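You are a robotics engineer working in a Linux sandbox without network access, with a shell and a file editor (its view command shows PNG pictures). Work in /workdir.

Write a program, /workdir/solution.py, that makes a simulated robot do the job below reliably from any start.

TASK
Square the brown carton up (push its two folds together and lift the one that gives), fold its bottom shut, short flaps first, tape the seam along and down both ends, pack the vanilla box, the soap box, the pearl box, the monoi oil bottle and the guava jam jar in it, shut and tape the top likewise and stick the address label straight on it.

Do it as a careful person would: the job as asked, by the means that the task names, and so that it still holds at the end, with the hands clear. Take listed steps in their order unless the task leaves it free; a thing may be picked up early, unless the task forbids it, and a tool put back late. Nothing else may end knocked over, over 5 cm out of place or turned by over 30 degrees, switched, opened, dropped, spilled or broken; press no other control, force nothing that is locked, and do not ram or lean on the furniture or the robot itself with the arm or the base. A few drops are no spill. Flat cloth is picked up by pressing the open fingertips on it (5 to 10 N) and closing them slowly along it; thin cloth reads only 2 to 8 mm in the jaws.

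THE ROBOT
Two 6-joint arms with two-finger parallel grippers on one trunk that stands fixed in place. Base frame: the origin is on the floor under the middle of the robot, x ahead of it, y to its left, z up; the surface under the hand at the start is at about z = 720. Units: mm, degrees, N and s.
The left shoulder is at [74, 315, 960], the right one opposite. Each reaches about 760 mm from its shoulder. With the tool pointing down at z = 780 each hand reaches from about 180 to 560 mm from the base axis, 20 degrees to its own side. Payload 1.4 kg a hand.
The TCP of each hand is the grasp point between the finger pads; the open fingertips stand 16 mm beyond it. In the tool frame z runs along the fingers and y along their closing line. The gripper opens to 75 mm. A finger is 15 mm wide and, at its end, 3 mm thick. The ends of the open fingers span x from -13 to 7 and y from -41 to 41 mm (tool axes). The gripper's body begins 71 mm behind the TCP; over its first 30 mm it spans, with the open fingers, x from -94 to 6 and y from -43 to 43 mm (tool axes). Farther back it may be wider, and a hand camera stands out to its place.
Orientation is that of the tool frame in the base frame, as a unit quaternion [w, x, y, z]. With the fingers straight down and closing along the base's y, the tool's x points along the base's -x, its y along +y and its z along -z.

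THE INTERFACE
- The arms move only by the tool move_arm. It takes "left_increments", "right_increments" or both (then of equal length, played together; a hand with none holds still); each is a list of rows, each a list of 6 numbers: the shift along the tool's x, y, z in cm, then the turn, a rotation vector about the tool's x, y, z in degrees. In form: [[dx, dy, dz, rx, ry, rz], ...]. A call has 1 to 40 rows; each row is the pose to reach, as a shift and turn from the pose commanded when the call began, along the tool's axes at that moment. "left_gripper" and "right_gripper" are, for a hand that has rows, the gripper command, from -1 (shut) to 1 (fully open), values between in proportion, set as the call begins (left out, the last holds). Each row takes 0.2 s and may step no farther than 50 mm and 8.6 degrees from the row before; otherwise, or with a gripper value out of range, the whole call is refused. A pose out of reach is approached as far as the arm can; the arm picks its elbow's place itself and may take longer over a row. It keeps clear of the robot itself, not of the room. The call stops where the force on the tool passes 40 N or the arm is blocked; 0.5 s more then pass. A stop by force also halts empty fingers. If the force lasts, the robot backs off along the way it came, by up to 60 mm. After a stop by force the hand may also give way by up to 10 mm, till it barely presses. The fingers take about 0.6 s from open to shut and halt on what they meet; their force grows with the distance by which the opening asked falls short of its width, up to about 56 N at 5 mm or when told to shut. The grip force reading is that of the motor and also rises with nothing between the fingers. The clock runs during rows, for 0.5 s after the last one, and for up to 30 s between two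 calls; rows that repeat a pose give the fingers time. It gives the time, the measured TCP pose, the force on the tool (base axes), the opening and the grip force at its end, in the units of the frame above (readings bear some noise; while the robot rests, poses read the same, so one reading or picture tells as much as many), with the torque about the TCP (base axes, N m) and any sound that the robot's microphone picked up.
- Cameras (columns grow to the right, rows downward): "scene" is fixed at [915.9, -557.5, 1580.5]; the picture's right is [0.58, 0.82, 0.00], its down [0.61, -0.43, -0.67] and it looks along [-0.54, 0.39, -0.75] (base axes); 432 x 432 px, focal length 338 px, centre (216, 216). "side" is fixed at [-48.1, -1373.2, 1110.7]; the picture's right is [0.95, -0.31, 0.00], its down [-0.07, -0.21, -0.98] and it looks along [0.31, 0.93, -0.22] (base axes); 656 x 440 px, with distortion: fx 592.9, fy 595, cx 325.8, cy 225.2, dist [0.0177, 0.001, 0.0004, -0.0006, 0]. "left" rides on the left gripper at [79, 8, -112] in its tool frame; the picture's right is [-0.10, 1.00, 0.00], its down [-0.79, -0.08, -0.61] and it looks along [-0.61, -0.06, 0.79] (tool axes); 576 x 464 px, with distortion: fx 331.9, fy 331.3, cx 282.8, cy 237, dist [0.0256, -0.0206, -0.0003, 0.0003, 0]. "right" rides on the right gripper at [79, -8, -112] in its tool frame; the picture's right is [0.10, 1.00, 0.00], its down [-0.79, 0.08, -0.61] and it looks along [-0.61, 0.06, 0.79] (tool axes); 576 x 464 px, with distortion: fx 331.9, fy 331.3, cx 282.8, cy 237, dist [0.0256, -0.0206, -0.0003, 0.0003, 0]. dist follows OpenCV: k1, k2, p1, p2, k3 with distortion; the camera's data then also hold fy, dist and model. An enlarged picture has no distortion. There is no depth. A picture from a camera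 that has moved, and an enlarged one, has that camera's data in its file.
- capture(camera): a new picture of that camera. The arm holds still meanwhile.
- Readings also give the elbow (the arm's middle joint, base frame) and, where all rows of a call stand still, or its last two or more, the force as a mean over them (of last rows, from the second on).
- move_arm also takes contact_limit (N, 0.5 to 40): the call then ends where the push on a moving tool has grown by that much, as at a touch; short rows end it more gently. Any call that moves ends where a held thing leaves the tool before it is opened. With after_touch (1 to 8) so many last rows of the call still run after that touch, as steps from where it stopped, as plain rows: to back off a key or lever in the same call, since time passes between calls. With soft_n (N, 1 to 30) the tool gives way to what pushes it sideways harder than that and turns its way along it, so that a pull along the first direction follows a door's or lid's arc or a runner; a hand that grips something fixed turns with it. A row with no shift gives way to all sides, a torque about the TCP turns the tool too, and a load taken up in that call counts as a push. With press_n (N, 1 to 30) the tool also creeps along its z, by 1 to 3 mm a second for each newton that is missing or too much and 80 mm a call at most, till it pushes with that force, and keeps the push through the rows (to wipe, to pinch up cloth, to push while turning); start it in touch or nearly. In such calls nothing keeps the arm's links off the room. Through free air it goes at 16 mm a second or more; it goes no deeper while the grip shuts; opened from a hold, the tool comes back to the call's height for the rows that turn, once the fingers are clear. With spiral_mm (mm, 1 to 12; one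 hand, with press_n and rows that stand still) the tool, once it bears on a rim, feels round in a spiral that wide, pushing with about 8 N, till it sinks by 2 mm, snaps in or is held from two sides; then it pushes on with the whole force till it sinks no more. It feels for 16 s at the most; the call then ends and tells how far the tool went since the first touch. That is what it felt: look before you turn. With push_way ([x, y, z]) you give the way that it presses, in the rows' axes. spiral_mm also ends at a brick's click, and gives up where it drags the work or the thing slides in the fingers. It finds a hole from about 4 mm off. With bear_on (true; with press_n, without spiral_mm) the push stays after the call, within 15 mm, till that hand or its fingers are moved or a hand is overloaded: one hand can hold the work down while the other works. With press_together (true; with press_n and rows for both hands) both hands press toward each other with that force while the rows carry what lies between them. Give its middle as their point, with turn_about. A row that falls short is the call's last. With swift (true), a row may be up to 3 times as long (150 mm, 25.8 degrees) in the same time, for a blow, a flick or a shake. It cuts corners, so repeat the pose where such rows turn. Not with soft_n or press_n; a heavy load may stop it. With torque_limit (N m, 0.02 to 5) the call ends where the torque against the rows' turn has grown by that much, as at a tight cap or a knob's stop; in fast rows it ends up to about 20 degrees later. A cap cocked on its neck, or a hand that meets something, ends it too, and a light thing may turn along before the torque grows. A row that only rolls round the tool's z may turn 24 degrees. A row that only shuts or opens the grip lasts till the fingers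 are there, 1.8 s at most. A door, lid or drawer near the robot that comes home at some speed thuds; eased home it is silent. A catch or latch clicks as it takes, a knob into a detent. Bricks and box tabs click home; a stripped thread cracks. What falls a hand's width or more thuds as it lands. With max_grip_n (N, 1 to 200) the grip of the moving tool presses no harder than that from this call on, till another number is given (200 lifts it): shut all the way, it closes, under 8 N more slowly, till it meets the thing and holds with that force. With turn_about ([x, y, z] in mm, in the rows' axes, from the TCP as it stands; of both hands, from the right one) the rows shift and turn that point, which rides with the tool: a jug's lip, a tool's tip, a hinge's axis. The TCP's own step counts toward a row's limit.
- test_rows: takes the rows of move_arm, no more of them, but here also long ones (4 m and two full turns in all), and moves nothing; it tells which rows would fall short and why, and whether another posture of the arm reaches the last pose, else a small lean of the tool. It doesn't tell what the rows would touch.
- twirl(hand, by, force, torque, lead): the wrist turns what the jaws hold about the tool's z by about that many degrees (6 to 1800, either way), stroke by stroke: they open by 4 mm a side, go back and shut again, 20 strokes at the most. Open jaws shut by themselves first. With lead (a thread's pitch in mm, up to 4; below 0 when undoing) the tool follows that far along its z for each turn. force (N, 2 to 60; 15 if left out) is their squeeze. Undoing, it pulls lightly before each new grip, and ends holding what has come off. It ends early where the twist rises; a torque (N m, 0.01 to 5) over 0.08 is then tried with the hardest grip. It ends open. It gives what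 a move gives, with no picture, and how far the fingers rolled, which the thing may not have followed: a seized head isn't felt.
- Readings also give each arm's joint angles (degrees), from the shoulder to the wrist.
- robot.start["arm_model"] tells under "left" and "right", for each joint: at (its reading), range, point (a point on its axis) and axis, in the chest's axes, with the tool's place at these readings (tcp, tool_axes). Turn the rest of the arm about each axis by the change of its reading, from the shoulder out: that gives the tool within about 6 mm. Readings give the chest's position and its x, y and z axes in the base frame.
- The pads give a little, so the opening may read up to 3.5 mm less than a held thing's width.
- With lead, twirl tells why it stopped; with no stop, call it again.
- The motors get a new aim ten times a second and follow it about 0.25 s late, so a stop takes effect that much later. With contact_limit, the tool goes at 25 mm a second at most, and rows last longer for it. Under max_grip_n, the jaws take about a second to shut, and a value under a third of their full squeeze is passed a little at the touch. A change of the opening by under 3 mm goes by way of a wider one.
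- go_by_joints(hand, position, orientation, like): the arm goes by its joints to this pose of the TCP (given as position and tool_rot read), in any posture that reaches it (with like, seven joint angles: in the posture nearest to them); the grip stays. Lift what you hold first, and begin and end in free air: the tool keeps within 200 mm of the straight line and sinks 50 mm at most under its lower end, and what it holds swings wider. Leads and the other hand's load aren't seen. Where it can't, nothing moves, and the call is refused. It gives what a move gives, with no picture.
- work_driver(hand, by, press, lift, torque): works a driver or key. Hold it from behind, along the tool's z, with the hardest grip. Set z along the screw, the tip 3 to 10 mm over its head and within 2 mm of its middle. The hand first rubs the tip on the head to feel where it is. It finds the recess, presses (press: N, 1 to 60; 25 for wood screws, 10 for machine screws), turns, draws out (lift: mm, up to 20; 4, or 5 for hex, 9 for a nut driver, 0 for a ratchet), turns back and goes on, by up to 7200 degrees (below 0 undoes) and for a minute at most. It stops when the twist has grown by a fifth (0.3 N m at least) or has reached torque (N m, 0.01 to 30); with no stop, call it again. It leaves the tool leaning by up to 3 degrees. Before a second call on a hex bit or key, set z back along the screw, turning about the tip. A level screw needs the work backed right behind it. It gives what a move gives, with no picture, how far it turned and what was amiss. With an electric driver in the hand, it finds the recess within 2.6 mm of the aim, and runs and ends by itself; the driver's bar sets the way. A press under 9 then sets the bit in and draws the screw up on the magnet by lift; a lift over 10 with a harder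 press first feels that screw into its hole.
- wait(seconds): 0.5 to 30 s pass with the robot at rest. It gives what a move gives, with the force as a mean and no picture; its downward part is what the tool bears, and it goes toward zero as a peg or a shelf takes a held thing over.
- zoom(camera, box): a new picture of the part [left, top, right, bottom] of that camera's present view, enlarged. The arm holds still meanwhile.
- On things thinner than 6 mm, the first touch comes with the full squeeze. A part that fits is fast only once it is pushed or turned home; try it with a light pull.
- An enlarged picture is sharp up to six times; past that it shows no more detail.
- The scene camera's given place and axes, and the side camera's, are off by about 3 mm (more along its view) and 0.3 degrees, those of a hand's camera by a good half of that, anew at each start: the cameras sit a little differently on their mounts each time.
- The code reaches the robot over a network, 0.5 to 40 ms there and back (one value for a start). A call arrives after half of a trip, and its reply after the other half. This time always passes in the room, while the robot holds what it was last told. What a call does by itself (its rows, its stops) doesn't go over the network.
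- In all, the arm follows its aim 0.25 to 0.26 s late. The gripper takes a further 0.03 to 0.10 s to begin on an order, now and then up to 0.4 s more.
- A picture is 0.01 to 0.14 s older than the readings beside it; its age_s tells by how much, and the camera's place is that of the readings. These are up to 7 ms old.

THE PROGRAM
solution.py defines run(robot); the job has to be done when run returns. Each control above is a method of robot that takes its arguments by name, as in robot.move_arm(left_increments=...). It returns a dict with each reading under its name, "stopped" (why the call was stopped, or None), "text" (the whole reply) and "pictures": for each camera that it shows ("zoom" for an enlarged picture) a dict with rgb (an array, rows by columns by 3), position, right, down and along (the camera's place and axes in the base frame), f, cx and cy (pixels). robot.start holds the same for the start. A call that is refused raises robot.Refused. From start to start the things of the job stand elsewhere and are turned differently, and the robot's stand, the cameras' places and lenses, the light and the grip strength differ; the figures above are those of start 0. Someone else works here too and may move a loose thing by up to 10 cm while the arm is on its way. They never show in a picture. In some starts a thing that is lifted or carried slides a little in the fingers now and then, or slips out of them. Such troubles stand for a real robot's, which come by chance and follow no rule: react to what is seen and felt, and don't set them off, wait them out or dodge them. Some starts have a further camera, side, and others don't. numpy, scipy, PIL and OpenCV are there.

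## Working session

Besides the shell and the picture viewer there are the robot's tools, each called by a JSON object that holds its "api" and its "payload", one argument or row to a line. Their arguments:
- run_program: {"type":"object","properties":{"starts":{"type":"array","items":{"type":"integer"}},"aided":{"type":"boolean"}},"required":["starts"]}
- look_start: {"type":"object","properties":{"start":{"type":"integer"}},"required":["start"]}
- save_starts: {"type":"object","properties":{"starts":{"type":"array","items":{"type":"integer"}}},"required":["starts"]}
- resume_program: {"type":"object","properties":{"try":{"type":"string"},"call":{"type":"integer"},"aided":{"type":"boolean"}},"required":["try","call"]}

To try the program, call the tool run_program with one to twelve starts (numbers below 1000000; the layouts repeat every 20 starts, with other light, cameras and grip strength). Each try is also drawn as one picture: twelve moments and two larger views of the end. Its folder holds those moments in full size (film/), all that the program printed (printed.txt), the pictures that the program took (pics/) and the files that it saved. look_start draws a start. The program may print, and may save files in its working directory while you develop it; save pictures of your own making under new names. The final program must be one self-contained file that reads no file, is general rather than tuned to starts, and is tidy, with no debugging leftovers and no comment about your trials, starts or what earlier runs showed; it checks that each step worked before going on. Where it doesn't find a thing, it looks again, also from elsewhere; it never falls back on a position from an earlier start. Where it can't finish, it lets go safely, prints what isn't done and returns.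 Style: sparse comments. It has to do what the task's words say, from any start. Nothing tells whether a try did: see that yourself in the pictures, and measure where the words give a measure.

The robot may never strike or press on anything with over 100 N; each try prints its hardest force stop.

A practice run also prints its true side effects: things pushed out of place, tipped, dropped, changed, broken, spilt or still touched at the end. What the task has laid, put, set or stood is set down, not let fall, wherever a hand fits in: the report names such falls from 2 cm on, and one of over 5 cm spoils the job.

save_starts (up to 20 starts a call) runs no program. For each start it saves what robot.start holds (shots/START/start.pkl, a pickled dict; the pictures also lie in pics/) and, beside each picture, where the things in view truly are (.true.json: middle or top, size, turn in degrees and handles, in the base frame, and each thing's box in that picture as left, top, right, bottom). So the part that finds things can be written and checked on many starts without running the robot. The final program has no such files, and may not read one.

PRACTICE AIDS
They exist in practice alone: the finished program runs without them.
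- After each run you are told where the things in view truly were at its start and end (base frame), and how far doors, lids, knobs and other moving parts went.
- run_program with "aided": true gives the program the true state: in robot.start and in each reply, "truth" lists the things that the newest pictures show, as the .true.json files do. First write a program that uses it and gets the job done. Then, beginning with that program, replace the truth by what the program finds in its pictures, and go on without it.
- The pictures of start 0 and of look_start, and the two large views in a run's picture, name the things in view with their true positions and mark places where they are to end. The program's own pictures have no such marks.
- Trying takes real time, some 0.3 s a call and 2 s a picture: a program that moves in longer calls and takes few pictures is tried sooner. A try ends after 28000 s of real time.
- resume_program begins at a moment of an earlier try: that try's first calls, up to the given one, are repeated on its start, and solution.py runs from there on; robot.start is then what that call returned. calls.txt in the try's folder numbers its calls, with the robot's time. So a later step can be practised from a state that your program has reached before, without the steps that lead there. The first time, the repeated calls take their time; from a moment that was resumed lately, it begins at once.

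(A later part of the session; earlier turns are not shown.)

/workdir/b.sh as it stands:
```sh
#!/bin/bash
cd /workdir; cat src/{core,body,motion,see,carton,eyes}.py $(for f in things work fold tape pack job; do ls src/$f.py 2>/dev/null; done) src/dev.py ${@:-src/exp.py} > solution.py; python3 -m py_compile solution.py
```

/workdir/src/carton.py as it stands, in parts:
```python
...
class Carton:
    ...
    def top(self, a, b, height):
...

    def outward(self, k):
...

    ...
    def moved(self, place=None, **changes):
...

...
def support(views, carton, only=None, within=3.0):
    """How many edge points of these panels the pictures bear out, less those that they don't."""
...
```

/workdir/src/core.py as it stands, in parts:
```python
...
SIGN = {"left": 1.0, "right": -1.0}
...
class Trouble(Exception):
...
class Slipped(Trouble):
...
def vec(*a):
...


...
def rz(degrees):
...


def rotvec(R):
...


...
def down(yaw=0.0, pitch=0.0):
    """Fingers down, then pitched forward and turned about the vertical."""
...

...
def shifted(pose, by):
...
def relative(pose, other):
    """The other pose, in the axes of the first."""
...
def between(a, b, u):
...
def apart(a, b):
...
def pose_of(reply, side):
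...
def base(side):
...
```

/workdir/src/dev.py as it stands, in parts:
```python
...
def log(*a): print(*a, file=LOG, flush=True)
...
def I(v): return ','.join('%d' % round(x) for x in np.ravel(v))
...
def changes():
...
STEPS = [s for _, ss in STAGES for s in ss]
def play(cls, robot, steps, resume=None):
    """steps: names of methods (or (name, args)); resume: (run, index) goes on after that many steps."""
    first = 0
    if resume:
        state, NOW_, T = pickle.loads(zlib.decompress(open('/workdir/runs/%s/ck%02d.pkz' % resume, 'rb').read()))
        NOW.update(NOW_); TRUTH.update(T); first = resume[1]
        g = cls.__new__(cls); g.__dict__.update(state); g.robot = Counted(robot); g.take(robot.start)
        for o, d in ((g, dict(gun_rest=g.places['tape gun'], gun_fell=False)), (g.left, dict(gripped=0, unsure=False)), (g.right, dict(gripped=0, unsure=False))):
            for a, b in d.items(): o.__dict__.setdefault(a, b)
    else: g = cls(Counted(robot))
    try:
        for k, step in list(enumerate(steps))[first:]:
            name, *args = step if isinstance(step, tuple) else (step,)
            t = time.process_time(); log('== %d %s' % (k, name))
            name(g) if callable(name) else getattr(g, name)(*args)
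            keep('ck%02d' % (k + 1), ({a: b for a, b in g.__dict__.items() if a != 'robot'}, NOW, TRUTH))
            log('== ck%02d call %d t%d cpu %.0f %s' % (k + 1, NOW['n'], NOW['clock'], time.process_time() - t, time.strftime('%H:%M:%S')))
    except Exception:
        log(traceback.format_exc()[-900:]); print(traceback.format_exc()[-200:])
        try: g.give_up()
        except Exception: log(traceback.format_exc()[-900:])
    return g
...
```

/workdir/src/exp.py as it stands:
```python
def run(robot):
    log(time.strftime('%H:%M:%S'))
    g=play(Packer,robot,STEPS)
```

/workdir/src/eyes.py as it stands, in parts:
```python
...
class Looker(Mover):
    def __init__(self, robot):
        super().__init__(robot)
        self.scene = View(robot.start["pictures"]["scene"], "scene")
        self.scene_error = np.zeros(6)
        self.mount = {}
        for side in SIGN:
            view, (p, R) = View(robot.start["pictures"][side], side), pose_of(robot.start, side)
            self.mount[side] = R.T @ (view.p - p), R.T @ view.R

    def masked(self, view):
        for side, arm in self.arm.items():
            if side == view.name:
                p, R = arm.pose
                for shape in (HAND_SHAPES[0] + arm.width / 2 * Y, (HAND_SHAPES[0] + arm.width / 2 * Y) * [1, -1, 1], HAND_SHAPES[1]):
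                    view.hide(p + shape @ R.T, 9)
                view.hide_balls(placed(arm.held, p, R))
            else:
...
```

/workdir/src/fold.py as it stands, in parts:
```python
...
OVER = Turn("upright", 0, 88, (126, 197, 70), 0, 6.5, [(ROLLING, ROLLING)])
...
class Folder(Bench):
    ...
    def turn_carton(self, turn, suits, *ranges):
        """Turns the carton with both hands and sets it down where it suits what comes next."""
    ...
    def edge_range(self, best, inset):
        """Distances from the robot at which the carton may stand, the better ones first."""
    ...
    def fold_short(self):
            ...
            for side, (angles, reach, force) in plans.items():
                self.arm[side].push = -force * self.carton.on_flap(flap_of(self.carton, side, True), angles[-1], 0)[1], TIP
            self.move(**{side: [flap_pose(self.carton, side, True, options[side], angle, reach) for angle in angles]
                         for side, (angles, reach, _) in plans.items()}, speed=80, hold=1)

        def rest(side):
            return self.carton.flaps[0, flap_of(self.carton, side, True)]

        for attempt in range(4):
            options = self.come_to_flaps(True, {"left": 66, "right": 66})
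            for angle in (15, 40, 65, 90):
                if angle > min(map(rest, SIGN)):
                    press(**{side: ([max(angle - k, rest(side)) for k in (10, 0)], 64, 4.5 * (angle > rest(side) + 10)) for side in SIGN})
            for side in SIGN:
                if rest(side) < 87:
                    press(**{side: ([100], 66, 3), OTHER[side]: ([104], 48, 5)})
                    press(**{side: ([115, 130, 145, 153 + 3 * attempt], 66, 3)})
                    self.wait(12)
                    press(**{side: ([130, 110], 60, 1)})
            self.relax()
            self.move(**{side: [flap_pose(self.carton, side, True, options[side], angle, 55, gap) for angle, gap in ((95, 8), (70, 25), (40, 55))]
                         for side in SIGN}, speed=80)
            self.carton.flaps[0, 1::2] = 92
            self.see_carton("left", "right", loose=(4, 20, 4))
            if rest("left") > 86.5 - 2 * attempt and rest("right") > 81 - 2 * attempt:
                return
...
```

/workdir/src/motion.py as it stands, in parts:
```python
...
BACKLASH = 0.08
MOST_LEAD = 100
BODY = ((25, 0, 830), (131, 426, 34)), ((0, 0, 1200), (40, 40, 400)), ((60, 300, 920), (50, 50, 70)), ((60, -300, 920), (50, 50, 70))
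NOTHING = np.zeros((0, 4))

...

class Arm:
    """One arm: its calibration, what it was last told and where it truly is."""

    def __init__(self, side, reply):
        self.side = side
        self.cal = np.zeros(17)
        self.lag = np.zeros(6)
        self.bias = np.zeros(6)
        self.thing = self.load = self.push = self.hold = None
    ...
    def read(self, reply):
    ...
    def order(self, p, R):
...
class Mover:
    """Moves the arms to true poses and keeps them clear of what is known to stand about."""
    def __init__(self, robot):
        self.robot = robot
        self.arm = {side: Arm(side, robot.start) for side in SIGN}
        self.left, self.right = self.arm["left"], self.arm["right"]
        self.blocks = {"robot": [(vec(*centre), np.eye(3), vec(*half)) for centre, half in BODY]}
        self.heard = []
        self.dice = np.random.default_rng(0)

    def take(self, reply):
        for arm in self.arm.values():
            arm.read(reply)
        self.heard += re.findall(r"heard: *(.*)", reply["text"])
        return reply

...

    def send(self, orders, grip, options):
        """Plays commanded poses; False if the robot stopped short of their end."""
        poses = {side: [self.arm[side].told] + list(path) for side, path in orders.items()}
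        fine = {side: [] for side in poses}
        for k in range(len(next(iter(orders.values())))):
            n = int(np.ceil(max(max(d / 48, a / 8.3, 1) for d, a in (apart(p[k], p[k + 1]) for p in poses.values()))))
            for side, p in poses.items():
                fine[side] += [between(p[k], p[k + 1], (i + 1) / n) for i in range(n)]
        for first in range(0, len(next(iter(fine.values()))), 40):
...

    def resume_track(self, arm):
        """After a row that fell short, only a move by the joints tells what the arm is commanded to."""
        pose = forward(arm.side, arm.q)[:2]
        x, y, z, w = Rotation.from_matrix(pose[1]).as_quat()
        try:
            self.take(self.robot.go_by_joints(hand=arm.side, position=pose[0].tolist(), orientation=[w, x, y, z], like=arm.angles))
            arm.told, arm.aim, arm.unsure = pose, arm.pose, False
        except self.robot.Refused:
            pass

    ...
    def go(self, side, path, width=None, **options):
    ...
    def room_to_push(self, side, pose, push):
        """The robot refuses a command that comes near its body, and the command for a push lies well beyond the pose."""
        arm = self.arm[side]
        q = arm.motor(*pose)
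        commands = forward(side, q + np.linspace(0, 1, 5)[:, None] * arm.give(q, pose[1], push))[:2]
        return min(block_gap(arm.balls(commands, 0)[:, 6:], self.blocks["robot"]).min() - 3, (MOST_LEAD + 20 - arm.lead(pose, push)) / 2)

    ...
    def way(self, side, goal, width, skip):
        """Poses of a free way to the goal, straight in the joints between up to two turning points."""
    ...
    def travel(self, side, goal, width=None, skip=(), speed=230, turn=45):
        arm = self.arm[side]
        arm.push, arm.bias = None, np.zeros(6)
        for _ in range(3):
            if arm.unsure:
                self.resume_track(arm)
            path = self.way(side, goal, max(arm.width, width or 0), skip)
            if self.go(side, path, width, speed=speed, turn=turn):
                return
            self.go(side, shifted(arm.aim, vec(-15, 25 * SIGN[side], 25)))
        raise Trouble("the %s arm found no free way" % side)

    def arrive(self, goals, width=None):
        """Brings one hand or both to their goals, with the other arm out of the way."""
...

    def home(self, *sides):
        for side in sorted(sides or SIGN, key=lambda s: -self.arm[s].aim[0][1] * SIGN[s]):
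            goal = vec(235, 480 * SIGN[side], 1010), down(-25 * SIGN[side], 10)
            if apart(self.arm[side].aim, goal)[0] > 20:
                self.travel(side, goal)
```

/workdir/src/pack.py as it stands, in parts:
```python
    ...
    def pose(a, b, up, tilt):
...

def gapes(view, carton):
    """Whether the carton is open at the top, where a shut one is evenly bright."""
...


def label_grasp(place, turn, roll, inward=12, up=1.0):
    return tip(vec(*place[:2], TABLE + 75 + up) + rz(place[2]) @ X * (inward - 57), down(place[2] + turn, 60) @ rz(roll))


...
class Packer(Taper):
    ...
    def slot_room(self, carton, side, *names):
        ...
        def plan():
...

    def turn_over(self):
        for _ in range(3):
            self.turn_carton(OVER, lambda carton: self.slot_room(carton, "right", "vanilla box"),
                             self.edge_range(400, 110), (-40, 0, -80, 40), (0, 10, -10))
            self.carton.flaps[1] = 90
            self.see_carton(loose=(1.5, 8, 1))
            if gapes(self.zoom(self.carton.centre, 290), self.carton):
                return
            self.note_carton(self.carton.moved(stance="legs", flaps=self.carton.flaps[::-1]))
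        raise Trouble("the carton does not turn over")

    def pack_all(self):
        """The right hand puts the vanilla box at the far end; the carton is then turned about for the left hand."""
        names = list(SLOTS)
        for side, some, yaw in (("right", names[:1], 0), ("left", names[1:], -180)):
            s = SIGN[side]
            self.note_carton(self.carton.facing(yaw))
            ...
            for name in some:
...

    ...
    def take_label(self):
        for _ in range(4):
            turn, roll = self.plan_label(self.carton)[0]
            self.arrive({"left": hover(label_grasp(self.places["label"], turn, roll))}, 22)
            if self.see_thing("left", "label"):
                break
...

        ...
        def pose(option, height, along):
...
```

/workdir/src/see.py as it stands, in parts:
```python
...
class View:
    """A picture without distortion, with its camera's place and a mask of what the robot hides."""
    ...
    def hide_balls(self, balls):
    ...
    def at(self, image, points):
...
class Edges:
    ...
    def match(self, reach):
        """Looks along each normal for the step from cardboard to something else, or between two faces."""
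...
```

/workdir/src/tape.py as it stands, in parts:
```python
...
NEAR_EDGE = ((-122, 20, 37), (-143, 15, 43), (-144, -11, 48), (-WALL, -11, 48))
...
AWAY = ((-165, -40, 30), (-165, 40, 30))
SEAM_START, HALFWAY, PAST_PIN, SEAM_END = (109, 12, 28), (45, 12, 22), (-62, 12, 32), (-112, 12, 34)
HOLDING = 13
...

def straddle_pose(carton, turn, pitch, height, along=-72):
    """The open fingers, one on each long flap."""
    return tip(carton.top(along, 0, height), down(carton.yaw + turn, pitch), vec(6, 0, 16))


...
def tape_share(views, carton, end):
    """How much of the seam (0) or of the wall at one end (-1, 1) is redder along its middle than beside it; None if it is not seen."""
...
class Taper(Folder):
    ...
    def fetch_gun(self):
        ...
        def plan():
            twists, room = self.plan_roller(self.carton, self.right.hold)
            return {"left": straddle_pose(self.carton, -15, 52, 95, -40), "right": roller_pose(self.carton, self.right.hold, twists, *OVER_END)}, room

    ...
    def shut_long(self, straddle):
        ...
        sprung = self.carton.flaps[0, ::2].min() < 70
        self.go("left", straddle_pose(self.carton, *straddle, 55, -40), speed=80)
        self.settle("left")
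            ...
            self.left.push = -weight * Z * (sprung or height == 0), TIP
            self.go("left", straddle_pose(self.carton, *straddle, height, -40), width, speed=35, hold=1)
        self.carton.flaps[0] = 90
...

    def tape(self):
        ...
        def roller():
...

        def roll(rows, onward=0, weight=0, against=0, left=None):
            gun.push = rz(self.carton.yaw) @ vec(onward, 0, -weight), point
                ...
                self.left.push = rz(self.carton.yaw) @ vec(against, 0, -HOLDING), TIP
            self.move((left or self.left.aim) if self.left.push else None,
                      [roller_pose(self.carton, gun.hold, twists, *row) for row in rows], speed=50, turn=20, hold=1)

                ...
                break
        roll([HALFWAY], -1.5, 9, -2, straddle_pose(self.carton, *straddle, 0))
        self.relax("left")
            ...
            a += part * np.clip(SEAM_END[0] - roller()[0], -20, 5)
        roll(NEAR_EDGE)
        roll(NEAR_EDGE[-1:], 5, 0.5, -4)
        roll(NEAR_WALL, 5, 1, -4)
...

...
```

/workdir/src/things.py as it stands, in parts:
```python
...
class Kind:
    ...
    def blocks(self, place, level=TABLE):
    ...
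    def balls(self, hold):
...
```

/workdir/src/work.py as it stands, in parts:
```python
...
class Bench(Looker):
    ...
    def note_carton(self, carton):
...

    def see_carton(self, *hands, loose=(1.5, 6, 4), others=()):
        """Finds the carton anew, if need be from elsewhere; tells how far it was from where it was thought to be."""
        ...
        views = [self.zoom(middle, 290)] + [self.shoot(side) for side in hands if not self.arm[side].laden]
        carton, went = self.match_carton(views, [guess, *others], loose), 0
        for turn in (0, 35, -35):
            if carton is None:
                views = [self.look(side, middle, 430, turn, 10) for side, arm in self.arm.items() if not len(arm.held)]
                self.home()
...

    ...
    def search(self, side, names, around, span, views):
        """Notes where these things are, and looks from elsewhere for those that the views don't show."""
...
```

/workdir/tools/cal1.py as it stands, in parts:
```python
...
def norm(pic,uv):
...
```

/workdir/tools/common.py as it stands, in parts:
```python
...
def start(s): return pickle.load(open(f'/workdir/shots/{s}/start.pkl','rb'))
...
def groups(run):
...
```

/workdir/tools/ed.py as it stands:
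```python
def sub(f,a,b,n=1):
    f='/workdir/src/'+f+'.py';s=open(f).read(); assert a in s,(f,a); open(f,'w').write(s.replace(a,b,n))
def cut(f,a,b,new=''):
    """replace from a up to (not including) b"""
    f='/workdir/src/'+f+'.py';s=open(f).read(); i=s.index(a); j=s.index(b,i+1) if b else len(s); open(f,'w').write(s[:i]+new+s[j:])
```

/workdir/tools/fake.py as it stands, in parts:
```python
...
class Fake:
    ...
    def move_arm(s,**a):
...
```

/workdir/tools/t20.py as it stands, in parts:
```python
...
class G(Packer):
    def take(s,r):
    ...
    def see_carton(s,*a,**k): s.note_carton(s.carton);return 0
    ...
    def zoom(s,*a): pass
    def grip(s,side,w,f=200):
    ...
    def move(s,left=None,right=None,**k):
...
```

```bash
cd /workdir && cp -r src /tmp/src_066 && cat > /tmp/e.py <<'EOF'
exec(open('tools/ed.py').read())
cut('motion','    def send(self, orders','    def resume_track','''    def in_steps(self, orders):
        """The commanded poses, with more between them where a row would be too long."""
        poses = {side: [self.arm[side].told] + path for side, path in orders.items()}
        fine = {side: [] for side in poses}
        for k in range(min(map(len, orders.values()))):
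            n = int(np.ceil(max(max(d / 48, a / 8.3, 1) for d, a in (apart(p[k], p[k + 1]) for p in poses.values()))))
            for side, p in poses.items():
                fine[side] += [between(p[k], p[k + 1], (i + 1) / n) for i in range(n)]
        return fine

    def increments(self, orders):
        steps = {side: [relative(self.arm[side].told, pose) for pose in path[:ROWS]] for side, path in orders.items()}
        return {side + "_increments": [np.r_[p / 10, rotvec(R)].tolist() for p, R in rows] for side, rows in steps.items()}

    def leave_out_short(self, orders):
        """Replaces each row that would fall short by the one before it."""
        text = self.robot.test_rows(**self.increments(orders))["text"]
        for side, rows in re.findall(r"(left|right) hand would fall short: row ([\\d, ]+)", text):
            for k in map(int, rows.replace(",", " ").split()):
                orders[side][k - 1] = orders[side][k - 2] if k > 1 else self.arm[side].told

    def after_stop(self, reply, moving, going_on):
        """A stop makes the measured pose the commanded one, for both arms."""
        for side, arm in self.arm.items():
            arm.told = pose_of(reply, side)
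        for side, arm in self.arm.items():
            if side not in moving and arm.push:
                self.send({side: [arm.order(*arm.aim)]}, {}, {})
            elif not going_on:
                arm.aim, arm.bias = arm.pose, np.zeros(6)

    def send(self, orders, grip, options):
        """Plays commanded poses; False if the robot stopped short of their end."""
        goals, cuts = {side: path[-1] for side, path in orders.items()}, 0
        options = dict(options, **{side + "_gripper": float(np.clip(width / 37.5 - 1, -1, 1)) for side, width in grip.items()})
        while all(orders.values()) and cuts < 5:
            orders = self.in_steps(orders)
            reply = self.take(self.robot.move_arm(**self.increments(orders), **options))
            ended = re.search(r"(?:stopped in|as far as the arm can:) row (\\d+)", reply["text"])
            done, stop = int(ended.group(1)) if ended else ROWS, reply["stopped"] or ""
            short = dict(re.findall(r"(left|right) hand out of reach.*?short by ([\\d.]+) mm", reply["text"]))
            for side, path in orders.items():
                arm = self.arm[side]
                before, last = ([arm.told] + path[:done])[-2:]
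                arm.told = between(last, before, min(float(short.get(side, 0)) / max(apart(last, before)[0], 0.1), 1))
                arm.unsure |= side in short
            if stop:
                self.after_stop(reply, orders, "held thing left" in stop)
            for arm in (self.arm[side] for side in orders):
                if len(arm.held) and arm.width < arm.gripped - 6:
                    arm.aim = arm.pose
                    raise Slipped("a thing has slipped out of the %s hand" % arm.side)
            if stop and "held thing left" not in stop:
                return False
            orders = {side: path[min(done, len(path)) - bool(stop):] for side, path in orders.items()}
            cuts += bool(short or stop)
            if short and all(orders.values()):
                self.leave_out_short(orders)
        lost = [self.arm[side] for side, goal in goals.items() if apart(self.arm[side].told, goal)[0] > 10]
        for arm in lost:
            arm.aim, arm.bias = arm.pose, np.zeros(6)
        return not lost

''')
sub('motion','MOST_LEAD = 100\n','MOST_LEAD = 100\nROWS = 40\n')
sub('motion','((25, 0, 830), (131, 426, 34))','((25, 0, 828), (138, 426, 30))')
sub('motion','self.blocks["robot"]).min() - 3,','self.blocks["robot"]).min() + 3,')
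cut('motion','        for _ in range(3):\n            if arm.unsure:','        raise Trouble("the %s arm found','''        for attempt in range(4):
            if arm.unsure:
                self.resume_track(arm)
            if not self.go(side, self.way(side, goal, max(arm.width, width or 0), skip), width, speed=speed, turn=turn):
                self.go(side, shifted(arm.aim, vec(-15, 25 * SIGN[side], 25)))
            elif attempt or np.linalg.norm(arm.miss) < 16:
                return
            else:
                arm.unsure = True
''')
EOF
python3 /tmp/e.py; cat tools/fake.py; python3 - <<'EOF'
import re,glob,numpy as np
M=[]
for f in glob.glob('/workdir/runs/06[2-4]*/log.txt'):
    for l in open(f):
        m=re.match(r'm\d+ t\d+ \S*travel [lr] e(-?\d+),(-?\d+),(-?\d+)',l)
        if m: M.append(np.linalg.norm([int(x) for x in m.groups()]))
print(len(M),np.percentile(M,[50,90,97,99,100]),sorted(np.round(M))[-20:])
EOF
```

```text
"""Kinematic stand-in for the robot; the pictures are blank."""
class Fake:
    class Refused(Exception): pass
    def __init__(s,n):
        s.start=start(n);s.pose={k:pose_of(s.start,k) for k in SIGN};s.w={k:75 for k in SIGN};s.t=0;s.n=0;s.trace=[];s.hold={k:0 for k in SIGN}
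    def reply(s):
        r=dict(text='',stopped=None,clock=s.t);s.n+=1
        for k,(p,R) in s.pose.items():
            x,y,z,w=Rotation.from_matrix(R).as_quat();r.update({k+'_joint angles':[0]*7,k+'_position':p,k+'_tool_rot':[w,x,y,z],k+'_gripper_width':max(s.w[k],s.hold[k]),k+'_wrist_force':[0,0,0]})
        return r
    def wait(s,seconds): s.t+=seconds;return s.reply()
    def move_arm(s,**a):
        for k in SIGN:
            if k+'_increments' in a:
                rows=np.array(a[k+'_increments']);p,R=s.pose[k];s.pose[k]=p+R@rows[-1,:3]*10,R@from_rotvec(rows[-1,3:])
                assert len(rows)<=40
                if k+'_gripper' in a: s.w[k]=(a[k+'_gripper']+1)*37.5
        s.t+=.2*len(rows)+.5;return s.reply()
    def capture(s,camera): s.t+=0;return dict(pictures={camera:s.start['pictures'][camera]})
    def zoom(s,camera,box): return dict(pictures={'zoom':s.start['pictures'][camera]})
1330 [ 2.44948974  5.38516481 15.01295695 25.16984311 46.59399103] [np.float64(21.0), np.float64(22.0), np.float64(23.0), np.float64(24.0), np.float64(24.0), np.float64(25.0), np.float64(25.0), np.float64(28.0), np.float64(28.0), np.float64(29.0), np.float64(30.0), np.float64(32.0), np.float64(32.0), np.float64(32.0), np.float64(35.0), np.float64(36.0), np.float64(36.0), np.float64(38.0), np.float64(45.0), np.float64(47.0)]
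```

```bash
cd /workdir && python3 - <<'EOF'
import re,glob,numpy as np,collections
C=collections.Counter()
for f in sorted(glob.glob('/workdir/runs/06[3-4]*/log.txt')):
    for l in open(f):
        m=re.match(r'm\d+ t\d+ \S*travel [lr] e(-?\d+),(-?\d+),(-?\d+)',l)
        if m and np.linalg.norm([int(x) for x in m.groups()])>13: print(f.split('/')[-2],l[:90].strip())
EOF
```

```text
063_start24 m325 t597 arrive/travel r e3,10,-22 F2,0,0 brow=266,17,860,-151,89
063_start24 m327 t600 home/travel r e0,10,11 F2,-2,0
063_start24 m331 t612 arrive/travel r e3,8,-11 F-2,-1,-2
063_start24 m333 t615 home/travel r e0,12,9 F1,0,1
063_start24 m339 t632 arrive/travel r e3,10,-26 F0,-1,-2
063_start24 m341 t634 home/travel r e-1,10,10 F1,0,2
064_start21 m533 t932 arrive/travel r e8,8,-10 F2,-1,-3 w21  blue=380,-412,838,9,5
064_start21 m540 t941 home/travel r e5,13,-10 F0,0,-2
064_start21 m543 t948 arrive/travel r e18,8,-9 F4,1,0
064_start21 m546 t951 arrive/travel r e13,7,-8 F0,0,1  guid=730,-480,722,-6,0
064_start21 m595 t1043 arrive/travel r e19,18,-19 F0,0,-2 w21  blue=391,-405,832,7,3
064_start21 m602 t1053 home/travel r e12,26,-21 F-1,1,-2
064_start21 m605 t1059 arrive/travel r e36,19,-20 F1,2,2
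064_start21 m608 t1061 arrive/travel r e26,19,-16 F2,0,2
064_start21 m619 t1074 arrive/travel r e-11,3,-8 F-2,0,-1
064_start21 m630 t1091 arrive/travel r e17,-4,-10 F-6,0,-6 w21 T[150,3,59 b-2] R[149,-3,60]
064_start23 m107 t194 arrive/travel r e25,4,1 F-3,1,-2
064_start23 m132 t257 arrive/travel r e18,15,8 F-1,0,0
064_start24 m293 t535 arrive/travel r e-2,-4,-17 F1,-1,-2  brow=449,-6,861,-174,90 ftf=0 vani=482,-68,
064_start24 m296 t537 arrive/travel r e-2,-5,-15 F-4,-4,-2
064_start24 m308 t552 arrive/travel r e-3,-3,-17 F-4,-4,-1
064_start24 m320 t564 arrive/travel r e-2,-2,-17 F-2,-2,-1
064_start24 m332 t576 arrive/travel r e-2,-2,-15 F-4,-5,-3
064_start24 m344 t592 arrive/travel r e-1,-4,-15 F-5,-5,-2
064_start24 m356 t605 arrive/travel r e0,-4,-16 F-5,-6,-2
064_start31 m638 t1156 home/travel r e1,9,-14 F0,0,-1
064_start31 m641 t1162 arrive/travel r e17,11,-10 F1,2,1
064_start31 m644 t1165 arrive/travel r e16,4,0 F-1,1,2
064_start31 m691 t1257 arrive/travel r e17,6,-10 F-3,0,-3 w22  blue=534,-363,833,3,6
064_start31 m698 t1268 home/travel r e9,19,-21 F2,0,0
064_start31 m701 t1274 arrive/travel r e30,17,-16 F2,0,0
064_start31 m704 t1276 arrive/travel r e26,7,-7 F-1,1,0
064_start31 m713 t1286 arrive/travel r e-9,-5,-8 F1,0,0
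064_start31 m723 t1304 arrive/travel r e7,1,-19 F0,-1,-3 w21 T[138,-9,54 b2] R[142,-4,51]
064_start31 m761 t1379 arrive/travel r e9,2,-14 F-3,1,-4 w21  blue=528,-366,827,5,1
064_start31 m768 t1389 home/travel r e14,18,-6 F0,0,-2
064_start31 m771 t1395 arrive/travel r e26,11,-15 F2,1,0
064_start31 m774 t1398 arrive/travel r e17,1,-10 F-1,0,0
064_start31 m832 t1506 home/travel r e6,12,-11 F1,0,-1
064_start31 m835 t1512 arrive/travel r e16,10,-7 F2,2,1
064_start31 m886 t1600 arrive/travel r e26,8,-9 F-3,1,-4 w22  blue=548,-356,838,4,6
064_start31 m893 t1610 home/travel r e12,22,-20 F1,1,-2
064_start31 m896 t1616 arrive/travel r e37,21,-19 F0,0,0
064_start31 m902 t1624 home/travel r e20,20,-21 F0,0,-1
```

```bash
cd /workdir && for f in runs/06[2-4]*/log.txt; do echo $f; grep 'tape/roll' $f | awk '{for(i=1;i<=NF;i++) if($i ~ /^T\[/) print $i,$(i+2)}' | awk -F'[][, ]' '$2<-95{printf "%s | ",$0} $2>-95 && p{print ""} {p=($2<-95)}'; echo; done
```

```text
runs/062_start20/log.txt

runs/062_start21/log.txt

runs/062_start23/log.txt

runs/062_start24/log.txt

runs/062_start25/log.txt

runs/062_start27/log.txt

runs/062_start29/log.txt

runs/062_start31/log.txt

runs/063_start22/log.txt

runs/063_start24/log.txt

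runs/063_start25/log.txt

runs/063_start29/log.txt

runs/064_start21/log.txt
T[-106,-12,14 R[-111,-4,10] | T[-107,-11,14 R[-111,-3,9] | T[-134,-7,-9 R[-139,2,-14] | T[-135,-1,-10 R[-133,-1,-13] | T[-134,0,-48 R[-133,-2,-50] | T[-140,-2,-50 R[-137,-2,-50] | T[-169,0,36 R[-167,-1,35] | 
T[-96,-11,16 R[-104,1,8] | T[-96,10,16 R[-102,19,8] | 
T[-146,-5,33 R[-152,8,29] | 
T[-132,7,16 R[-139,13,13] | 
T[-106,7,13 R[-87,9,-3] | T[-155,-8,-23 R[-137,-8,-37] | T[-159,-10,-27 R[-140,-11,-41] | T[-147,14,-23 R[-126,15,-33] | T[-135,10,-17 R[-110,11,-24] | T[-133,9,-41 R[-108,10,-48] | T[-139,2,-42 R[-115,3,-54] | T[-169,8,47 R[-148,9,34] | 
runs/064_start23/log.txt

runs/064_start24/log.txt
T[-109,-13,14 R[-112,-2,10] | T[-109,-11,14 R[-113,-1,10] | T[-135,-10,-10 R[-138,2,-13] | T[-133,-6,-11 R[-131,-3,-13] | T[-134,-9,-47 R[-132,-6,-49] | T[-138,-10,-51 R[-126,-10,-51] | T[-169,1,38 R[-161,-3,37] | 
runs/064_start27/log.txt
T[-110,-11,13 R[-113,-7,9] | T[-110,-11,13 R[-113,-6,9] | T[-135,-7,-10 R[-140,0,-15] | T[-136,-6,-10 R[-135,-1,-12] | T[-135,-6,-46 R[-136,-1,-47] | T[-141,-7,-51 R[-133,-7,-49] | T[-170,0,39 R[-166,0,39] | 
runs/064_start29/log.txt
T[-110,-11,13 R[-115,-3,13] | T[-109,-11,13 R[-115,-3,10] | T[-136,-4,-14 R[-139,1,-14] | T[-135,-6,-15 R[-135,-2,-15] | T[-134,-11,-55 R[-135,-8,-54] | T[-141,-4,-52 R[-133,-5,-50] | T[-166,0,37 R[-161,1,39] | 
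T[-102,-5,13 R[-110,-1,12] | T[-104,-8,13 R[-112,-2,12] | T[-135,-3,-13 R[-139,1,-14] | T[-134,-3,-15 R[-136,0,-14] | T[-135,-4,-52 R[-136,-1,-51] | T[-141,-3,-52 R[-140,1,-48] | T[-159,-6,37 R[-163,1,38] | 
runs/064_start31/log.txt
T[-106,-10,13 R[-111,-2,10] | T[-107,-10,13 R[-110,-3,11] | T[-133,-6,-10 R[-138,1,-14] | T[-132,-9,-12 R[-135,-1,-14] | T[-135,-10,-52 R[-135,-3,-51] | T[-142,-7,-52 R[-139,-1,-50] | T[-169,-7,33 R[-168,-1,34] | 
T[-145,-5,31 R[-151,6,30] | 
T[-144,-2,30 R[-149,7,28] | 
T[-138,2,21 R[-144,11,18] | 
T[-96,1,15 R[-98,5,9] | 
T[-136,8,39 R[-140,14,35] | 
T[-142,-1,35 R[-147,8,31] | 
T[-133,7,19 R[-141,16,15] | 
```

```bash
cd /workdir && cat > /tmp/e.py <<'EOF'
exec(open('tools/ed.py').read())
sub('tape','(45, 12, 22)','(77, 12, 22)')
sub('tape','def straddle_pose(carton, turn, pitch, height, along=-72):','def straddle_pose(carton, turn, pitch, height):')
sub('tape','carton.top(along, 0, height), down(carton.yaw + turn, pitch), vec(6','carton.top(-40, 0, height), down(carton.yaw + turn, pitch), vec(6')
sub('tape','''return {"left": straddle_pose(self.carton, -15, 52, 95, -40), "right"''','''watching = shifted(straddle_pose(self.carton, -15, 52, 95), 15 * self.carton.outward(2))
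            return {"left": watching, "right"''')
sub('tape','*straddle, 55, -40)','*straddle, 55)')
sub('tape','*straddle, height, -40)','*straddle, height)')
sub('tape','against=0, left=None):','against=0):')
sub('tape','self.move((left or self.left.aim) if self.left.push else None,\n                      [roller','self.move(self.left.aim if self.left.push else None,\n                      [roller')
sub('tape','roll([HALFWAY], -1.5, 9, -2, straddle_pose(self.carton, *straddle, 0))','roll([HALFWAY], -1.5, 9, 1)')
sub('tape','''        roll(NEAR_EDGE)
''','''        for outward in (0, 10, 20):
            roll([(a - outward, height, lean) for a, height, lean in NEAR_EDGE[:-1]])
            if roller()[2] < -4:
                break
        roll(NEAR_EDGE[-1:])
''')
sub('work','def see_carton(self, *hands, loose=(1.5, 6, 4), others=()):','def see_carton(self, *hands, loose=(1.5, 6, 4), others=(), just_seen=False):')
sub('work','''loose), 0
        for turn''','''loose), 0
        if carton is None and just_seen and support(views, guess, within=5) >= 0:
            return 0
        for turn''')
sub('work','''        for _ in range(4):
            goals, choice = plan()
            self.arrive(goals, width)
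            if self.see_carton(*goals, **options) < 18:''','''        for attempt in range(5):
            goals, choice = plan()
            self.arrive(goals, width)
            if self.see_carton(*goals, just_seen=attempt > 0, **options) < 18:''')
cut('motion','    def home(self',None,'''    def home(self, *sides):
        for side in sorted(sides or SIGN, key=lambda s: -self.arm[s].aim[0][1] * SIGN[s]):
            if apart(self.arm[side].aim, self.homes[side])[0] > 20:
                self.travel(side, self.homes[side])
''')
sub('motion','''        self.heard = []
''','''        self.homes = {side: home_pose(side, 0) for side in SIGN}
''')
sub('motion','''        self.heard += re.findall(r"heard: *(.*)", reply["text"])
''','')
sub('motion','class Arm:','''def home_pose(side, swing):
    turn = rz(SIGN[side] * swing)
    return base(side) + turn @ vec(175, 180 * SIGN[side], 50), turn @ down(-25 * SIGN[side], 10)


class Arm:''')
sub('eyes','''            self.mount[side] = R.T @ (view.p - p), R.T @ view.R
''','''            self.mount[side] = R.T @ (view.p - p), R.T @ view.R
            self.homes[side] = home_pose(side, max((0, 17, 35, 55), key=lambda swing: self.in_sight(side, swing) - swing / 1000))

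    def in_sight(self, side, swing):
        """How much of the room in which the carton stands the scene camera sees past a resting arm."""
        view = View(self.robot.start["pictures"]["scene"], "scene")
        view.hide_balls(self.arm[side].balls(home_pose(side, swing), 75))
        return view.at(view.clear, np.mgrid[300:561:26, -220:161:38, 730:921:38].reshape(3, -1).T).mean()
''')
cut('pack','def gapes','def label_grasp')
cut('pack','    def turn_over(self)','    def pack_all','''    def turn_over(self):
        """Turns the carton end over end. Its outline is the same either way up; the tape shows which end is on top."""
        for _ in range(4):
            before = self.carton
            self.turn_carton(OVER, lambda carton: self.slot_room(carton, "right", "vanilla box"),
                             self.edge_range(400, 110), (-40, 0, -80, 40), (0, 10, -10))
            self.carton.flaps[1] = 90
            self.home()
            self.see_carton(loose=(1.5, 8, 1), others=[self.carton.moved(before.place)])
            unturned = before.moved(self.carton.place)
            if (tape_share([self.zoom(unturned.top(0, 0, 0), 190)], unturned, 0) or 0) < 0.6:
                return
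            self.note_carton(unturned)
        raise Trouble("the carton does not turn over")

''')
sub('dev',"dict(gun_rest=g.places['tape gun'], gun_fell=False)","dict(gun_rest=g.places['tape gun'], gun_fell=False, homes={s: home_pose(s, 0) for s in SIGN})")
EOF
python3 /tmp/e.py; grep -n "heard" src/*.py; awk '/== 6 turn_over/,/== ck07/' runs/064_start24/log.txt | cut -c1-200 | head -40;  awk '/== 6 turn_over/,/== ck07/' runs/063_start24/log.txt | cut -c1-200 | head -16
```

```text
== 6 turn_over
  choose approach/plan ['440', '-40', '0'] 14
m235 t445 arrive/travel r e-1,-1,0 F1,0,0  
m236 t449 arrive/travel l e3,3,0 F-1,0,1  
  SAW v59 84 legs [ 430.  -138.9    3. ] w93 89,90,88,90 -1,0,2,-1 off 3 
m240 t451 turn_carton/follow l e2,1,1 F-1,0,2 r e0,-1,0 F0,-1,2  
m241 t452 turn_carton/settle l e-2,0,-4 F0,0,0 r e-1,1,-2 F0,-2,1  
m242 t453 turn_carton/settle l e0,0,0 F1,-1,-1 r e-2,1,-1 F-2,2,1  
m243 t454 turn_carton/follow l e3,2,4 F-2,4,1 r e1,-3,0 F2,-3,-1  brow=430,-52,861,-177,90
m244 t455 turn_carton/follow l e2,0,5 F-2,8,1 r e0,-1,0 F0,-7,-1  
  ! 457.6 ['stopped in row 5 (left hand): the arm was blocked (hand on something outside); the commanded pose is now the measured one']
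m245 t457 turn_carton/follow l e0,0,0 F0,0,1 r e0,0,0 F0,0,0  brow=417,-51,861,-174,90
m246 t459 turn_over/turn_carton l e0,-7,2 F2,-1,-1 r e-2,5,0 F-2,2,0  
m248 t466 arrive/travel l e0,0,2 F-2,2,-3  
m250 t469 home/travel l e10,1,-6 F1,1,-1  
m251 t471 arrive/travel r e-4,-2,4 F0,-2,-3  
m253 t474 home/travel r e1,-2,-1 F0,0,0  
  SAW v63 16/51/56/5/76 upright [ 424.4 -138.9    6.4] w92 1,2,1,-1 90,90,90,90 off 100 
== ck07 call 255 t474 cpu 7 02:23:33
== 6 turn_over
  choose approach/plan ['439', '-40', '0'] 14
m300 t543 arrive/travel r e-1,-1,1 F-2,2,0 
m301 t547 arrive/travel l e2,1,-1 F0,-1,0 
  SAW v76 87 legs [ 399.7 -122.8    7.8] w94 88,87,91,41 2,0,1,-1 off 2 
m305 t549 turn_carton/follow l e2,0,0 F-1,1,2 r e-2,0,1 F0,-2,1 
m306 t550 turn_carton/settle l e-2,2,-3 F1,0,-2 r e0,0,-1 F0,-1,1 
m307 t551 turn_carton/settle l e1,-3,4 F-1,2,-2 
m308 t552 turn_carton/follow l e4,1,5 F-1,2,1 r e2,-4,-1 F1,-3,0 brow=401,-36,861,-172,90 ftf=1
m309 t553 turn_carton/follow l e3,-2,7 F-4,11,2 r e-1,-1,-1 F1,-11,0 
  ! 555.6 ['stopped in row 5 (left hand): the arm was blocked (hand on something outside); the commanded pose is now the measured one']
m310 t555 turn_carton/follow l e0,0,0 F0,2,-1 r e0,0,0 F-1,0,-1 brow=390,-37,861,-169,90
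  ! 558.1 ['stopped in row 7 (left hand): the arm was blocked (hand on something outside); the commanded pose is now the measured one']
m311 t558 turn_carton/follow l e0,0,0 F0,1,0 r e0,0,0 F0,0,0 brow=372,-30,861,-162,90
m312 t560 turn_carton/follow l e-8,-36,42 F-1,0,-1 r e-24,32,19 F-2,0,0 brow=369,-49,861,-159,90
m313 t562 turn_carton/follow l e-6,-34,37 F-2,0,1 r e-22,31,19 F-3,1,0 
```

```bash
cd /workdir && grep '== ck06' runs/064_start24/log.txt; cat > /tmp/e1.py <<'EOF'
def run(robot):
    old = Mover.take
    def take(self, reply):
        r = old(self, reply)
        log('   P', reply['clock'], *['%s p%s q%s told%s' % (s[0], I(a.pose[0]), I(a.q), I(a.told[0])) for s, a in self.arm.items()], changes())
        if reply['stopped']: log(reply['text'])
        return r
    Mover.take = take
    g = play(Packer, robot, STEPS[:7], ('064_start24', 6))
EOF
./b.sh /tmp/e1.py; ls runs/064_start24 | head -30; grep -n "^23[3-6]" runs/064_start24/calls.txt | cut -c1-150
```

```text
== ck06 call 234 t438 cpu 10 02:22:27
calls.txt
ck01.pkz
ck02.pkz
ck03.pkz
ck04.pkz
ck05.pkz
ck06.pkz
ck07.pkz
film
film.png
log.txt
pics
printed.txt
solution.py
v001.pkz
v002.pkz
v003.pkz
v004.pkz
v005.pkz
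v006.pkz
v007.pkz
v008.pkz
v009.pkz
v010.pkz
v011.pkz
v012.pkz
v013.pkz
v014.pkz
v015.pkz
v016.pkz
233:233 438.7 s capture
234:234 438.7 s zoom
235:235 445.9 s move_arm
236:236 449.7 s move_arm
```

{"api": "resume_program", "payload": {
  "try": "064_start24",
  "call": 234,
  "aided": true
}}

```text
start 24: the program ran to its end; ended at 501 s after 34 calls; force stops 1, the hardest at 40 N; side effects: none; picture: runs/067_start24/film.png
truly, at the start (base frame, mm): brown carton middle [505.0, -15.0, 722.0], turned -90.0 degrees; vanilla box middle [598.0, -626.0, 733.0], turned 85.0 degrees; brown carton inside top [455.0, -15.0, 808.0], turned -90.0 degrees; soap box middle [423.0, 372.0, 734.0], turned -88.0 degrees; pearl box middle [570.0, 337.0, 737.0], turned -66.0 degrees; monoi oil bottle middle [371.0, 208.0, 759.0], turned 152.0 degrees; guava jam jar middle [494.0, 256.0, 753.0], turned -117.0 degrees; address label middle [665.0, 245.0, 795.0], turned -90.0 degrees; brown carton back bottom flap middle [406.0, -185.0, 732.0], turned to 0.0 degrees (shut 90.0, open 0.0); brown carton front bottom flap middle [406.0, -15.0, 722.0], turned to 0.0 degrees (shut 90.0, open 0.0); brown carton right bottom flap middle [410.0, -220.0, 725.0], turned to -0.0 degrees (shut 90.0, open 0.0); brown carton left bottom flap middle [410.0, 20.0, 729.0], turned to 0.0 degrees (shut 90.0, open 0.0); brown carton back wall middle [505.0, -185.0, 732.0], turned to 178.0 degrees (shut 90.0, open 0.0); brown carton right wall middle [505.0, -220.0, 725.0], turned to 2.0 degrees (shut 90.0, open 0.0); brown carton left wall middle [505.0, 20.0, 729.0], turned to 2.0 degrees (shut 90.0, open 0.0); brown carton back top flap middle [604.0, -185.0, 732.0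], turned to 0.0 degrees (shut 90.0, open 0.0)
truly, at the end (base frame, mm): brown carton middle [443.0, 46.0, 777.0], turned -10.0 degrees; vanilla box middle [598.0, -626.0, 733.0], turned 85.0 degrees; brown carton inside top [428.0, -40.0, 728.0], turned -10.0 degrees; soap box middle [423.0, 372.0, 734.0], turned -88.0 degrees; pearl box middle [570.0, 337.0, 737.0], turned -66.0 degrees; monoi oil bottle middle [371.0, 208.0, 759.0], turned 152.0 degrees; guava jam jar middle [494.0, 256.0, 753.0], turned -117.0 degrees; address label middle [665.0, 245.0, 795.0], turned -90.0 degrees; blue tape gun middle [511.0, -420.0, 749.0], turned 9.0 degrees; brown carton back top flap middle [420.0, -126.0, 876.0], turned to 0.3 degrees (shut 90.0, open 0.0)
truly, parts that move: brown carton back bottom flap turns from 90 (shut) to 0 (open) degrees: 0 at the start, -3.7 to 90.3 on the way, 89.9 at the end; brown carton front bottom flap turns from 90 (shut) to 0 (open) degrees: 0 at the start, -4.1 to 90.3 on the way, 90.2 at the end; brown carton right bottom flap turns from 90 (shut) to 0 (open) degrees: -0 at the start, -0 to 149.4 on the way, 90 at the end; brown carton left bottom flap turns from 90 (shut) to 0 (open) degrees: 0 at the start, 0 to 148.7 on the way, 90 at the end; brown carton back wall turns from 90 (shut) to 0 (open) degrees: 178 at the start, 45 to 178 on the way, 92.2 at the end; brown carton right wall turns from 90 (shut) to 0 (open) degrees: 2 at the start, 2 to 135 on the way, 87.8 at the end; brown carton left wall turns from 90 (shut) to 0 (open) degrees: 2 at the start, 2 to 135 on the way, 87.8 at the end; brown carton back top flap turns from 90 (shut) to 0 (open) degrees: 0 at the start, 0 to 1.6 on the way, 0.3 at the end
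```

```bash
cd /workdir && cut -c1-330 runs/067_start24/log.txt | head -70
```

```text
   P 438.0 l p236,478,1010 q-47,-8,103,76,81,-69 told219,496,1017 r p290,-183,1054 q26,-10,95,74,89,3 told287,-184,1040 
== 6 turn_over
  choose approach/plan ['440', '-40', '0'] 14
   P 445.1 l p235,478,1010 q-47,-8,103,76,81,-69 told219,496,1017 r p428,-279,892 q-19,15,127,23,22,-93 told287,-184,1040 
m235 t445 arrive/travel r e-4,0,14 F1,-2,-1  
   P 448.9 l p419,-1,882 q43,18,146,-61,80,-51 told219,496,1017 r p426,-278,891 q-19,15,127,23,22,-93 told423,-278,870 
m236 t448 arrive/travel l e5,3,2 F0,0,2  
  SAW v59 89 legs [ 428.5 -139.8    3.2] w93 90,90,92,90 -1,0,1,-1 off 2 
   P 450.7 l p422,-21,854 q44,27,142,-68,79,-51 told393,-11,905 r p422,-257,862 q-15,16,136,2,24,-82 told423,-278,870 
m240 t450 turn_carton/follow l e6,1,4 F-1,1,2 r e-6,1,13 F1,-2,0  
   P 451.4 l p413,-23,846 q45,27,143,-66,79,-50 told401,-34,883 r p419,-255,846 q-15,19,138,-4,23,-81 told422,-257,842 
m241 t451 turn_carton/settle l e-3,0,-4 F1,-1,-2 r e-9,3,-2 F1,-1,2  
   P 452.1 l p416,-21,849 q45,27,143,-67,79,-51 told387,-33,876 r p424,-256,845 q-15,20,137,-4,22,-81 told419,-253,829 
m242 t452 turn_carton/settle l e0,1,-1 F0,-1,-1 r e-4,2,-4 F-1,1,0  
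   P 453.3 l p422,-35,854 q46,28,140,-66,81,-50 told396,-29,885 r p423,-245,844 q-13,19,140,-11,25,-74 told430,-256,833 brow=428,-52,861,-177,90
m243 t453 turn_carton/follow l e5,2,5 F-1,2,1 r e-4,-3,-4 F2,-2,-1  
   P 454.4 l p421,-38,855 q46,28,140,-66,81,-50 told396,-50,878 r p422,-243,845 q-13,18,140,-11,25,-74 told424,-242,834 
m244 t454 turn_carton/follow l e4,0,6 F-1,9,2 r e-5,-1,-4 F2,-8,-1  
   P 455.9 l p418,-37,900 q46,17,139,-53,81,-50 told383,-74,896 r p429,-242,893 q-12,11,135,1,24,-73 told410,-220,838 brow=425,-51,905,-174,89
m245 t455 turn_carton/follow l e2,1,0 F0,6,-2 r e1,0,-6 F0,-5,-2  
   P 457.7 l p409,-23,913 q40,10,132,-32,70,-21 told384,-74,963 r p437,-225,921 q-9,13,121,16,27,-44 told420,-221,895 brow=420,-37,916,-169,86
m246 t457 <genexpr>/follow l e-9,-2,-9 F-1,6,-4 r e10,0,-2 F-1,-5,-1  
   P 459.5 l p421,-8,933 q32,10,124,-21,61,5 told390,-56,985 r p434,-209,915 q-7,20,112,25,31,-15 told423,-204,913 brow=437,-21,932,-157,97
m247 t459 <genexpr>/follow l e-2,-4,7 F-2,8,-1 r e8,-1,-11 F-2,-5,-2  
   P 461.2 l p425,9,929 q25,15,119,-11,53,29 told400,-37,974 r p434,-193,917 q-6,26,106,32,33,12 told424,-188,915 brow=441,-4,922,-57,100
m248 t461 <genexpr>/follow l e-1,-2,4 F-2,8,0 r e9,-2,-13 F0,-8,-1  
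   P 463.0 l p429,27,929 q20,19,114,-1,46,52 told406,-17,965 r p435,-177,920 q-5,29,103,38,35,40 told426,-172,917 brow=442,13,916,-13,98
m249 t463 <genexpr>/follow l e0,0,4 F-2,8,0 r e9,-4,-14 F-2,-7,0  
   P 464.9 l p433,43,932 q16,23,111,10,41,74 told410,3,960 r p440,-162,922 q-3,31,102,42,36,69 told430,-156,919 brow=441,29,914,-5,95
m250 t464 <genexpr>/follow l e0,0,5 F0,8,0 r e12,-5,-16 F-1,-9,-1  
   P 466.6 l p441,61,935 q12,26,108,22,37,95 told416,22,956 r p440,-145,921 q-1,31,103,47,36,99 told434,-141,921 brow=443,46,915,-6,94
m251 t466 <genexpr>/follow l e3,1,8 F0,9,0 r e9,-5,-20 F2,-10,-1  
   P 468.8 l p444,61,829 q12,41,113,0,37,96 told422,40,953 r p425,-145,823 q-1,43,112,27,36,100 told432,-124,923 brow=445,45,811,-12,91
m252 t468 <genexpr>/follow l e6,2,6 F2,9,2 r e-5,-5,-16 F-2,-9,0  
   P 470.6 l p446,62,800 q12,46,112,-3,38,96 told417,38,844 r p428,-144,798 q-1,48,110,24,36,100 told424,-124,819 brow=449,45,782,-11,90
m253 t470 turn_carton/follow l e8,2,3 F0,10,0 r e-8,-5,-18 F-2,-10,0  
   P 471.7 l p441,78,802 q10,45,112,3,37,91 told424,37,820 r p432,-160,785 q-3,51,107,27,37,94 told434,-124,795 brow=443,46,777,-10,90
m254 t471 turn_carton/follow l e2,-2,0 F-2,-1,0 r e-9,0,-17 F0,0,0  
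   P 472.7 l p440,107,832 q5,40,111,15,36,83 told432,73,820 r p435,-188,812 q-8,49,102,40,37,86 told440,-162,770 
m255 t472 turn_carton/follow l e1,-2,1 F-1,0,-1 r e-5,1,-20 F2,-1,-2  
   P 479.7 l p441,108,833 q5,40,111,15,36,83 told432,105,848 r p239,-478,1032 q-41,-2,93,86,84,-62 told445,-193,806 
m256 t479 home/travel r e4,2,22 F2,0,-1  
   P 480.5 l p441,108,833 q5,40,111,15,36,83 told432,105,848 r p239,-478,1032 q-41,-2,93,86,84,-62 told230,-484,1019 
   P 481.2 l p441,108,833 q5,40,111,15,36,83 told432,105,848 r p236,-480,1010 q-43,-4,100,80,82,-64 told236,-480,1036 
m258 t481 home/travel r e1,0,0 F2,-1,1  
   P 488.2 l p235,478,1009 q-47,-9,103,76,81,-69 told432,105,848 r p235,-480,1009 q-43,-4,100,80,82,-64 told233,-482,1013 blue=511,-420,749,9,0
m259 t488 home/travel l e0,-2,-1 F0,-1,0  
   P 493.1 l p314,86,1059 q44,0,85,66,92,4 told219,496,1017 r p235,-480,1009 q-43,-4,100,80,82,-64 told233,-482,1013 
m261 t493 arrive/travel l e1,1,0 F2,0,1  
   P 495.9 l p235,478,1007 q-47,-8,104,75,80,-70 told309,65,1076 r p235,-479,1009 q-43,-4,100,80,82,-64 told233,-482,1013 
m263 t495 home/travel l e0,-2,-3 F1,0,0  
   P 498.3 l p235,478,1007 q-47,-8,104,76,80,-70 told221,493,1016 r p318,-129,1030 q34,-2,94,65,90,3 told233,-482,1013 
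m264 t498 arrive/travel r e-1,0,0 F-1,-2,-2  
   P 500.7 l p235,478,1007 q-47,-8,104,76,80,-70 told221,493,1016 r p235,-480,1010 q-43,-4,100,80,82,-64 told323,-123,1035 
m266 t500 home/travel r e0,0,0 F0,0,0  
  SAW v63 93/85 upright [433.1 -41.8  -9.3] w88 0,2,1,-1 90,90,90,90 off 100 
== ck07 call 268 t500 cpu 4 03:31:49
```

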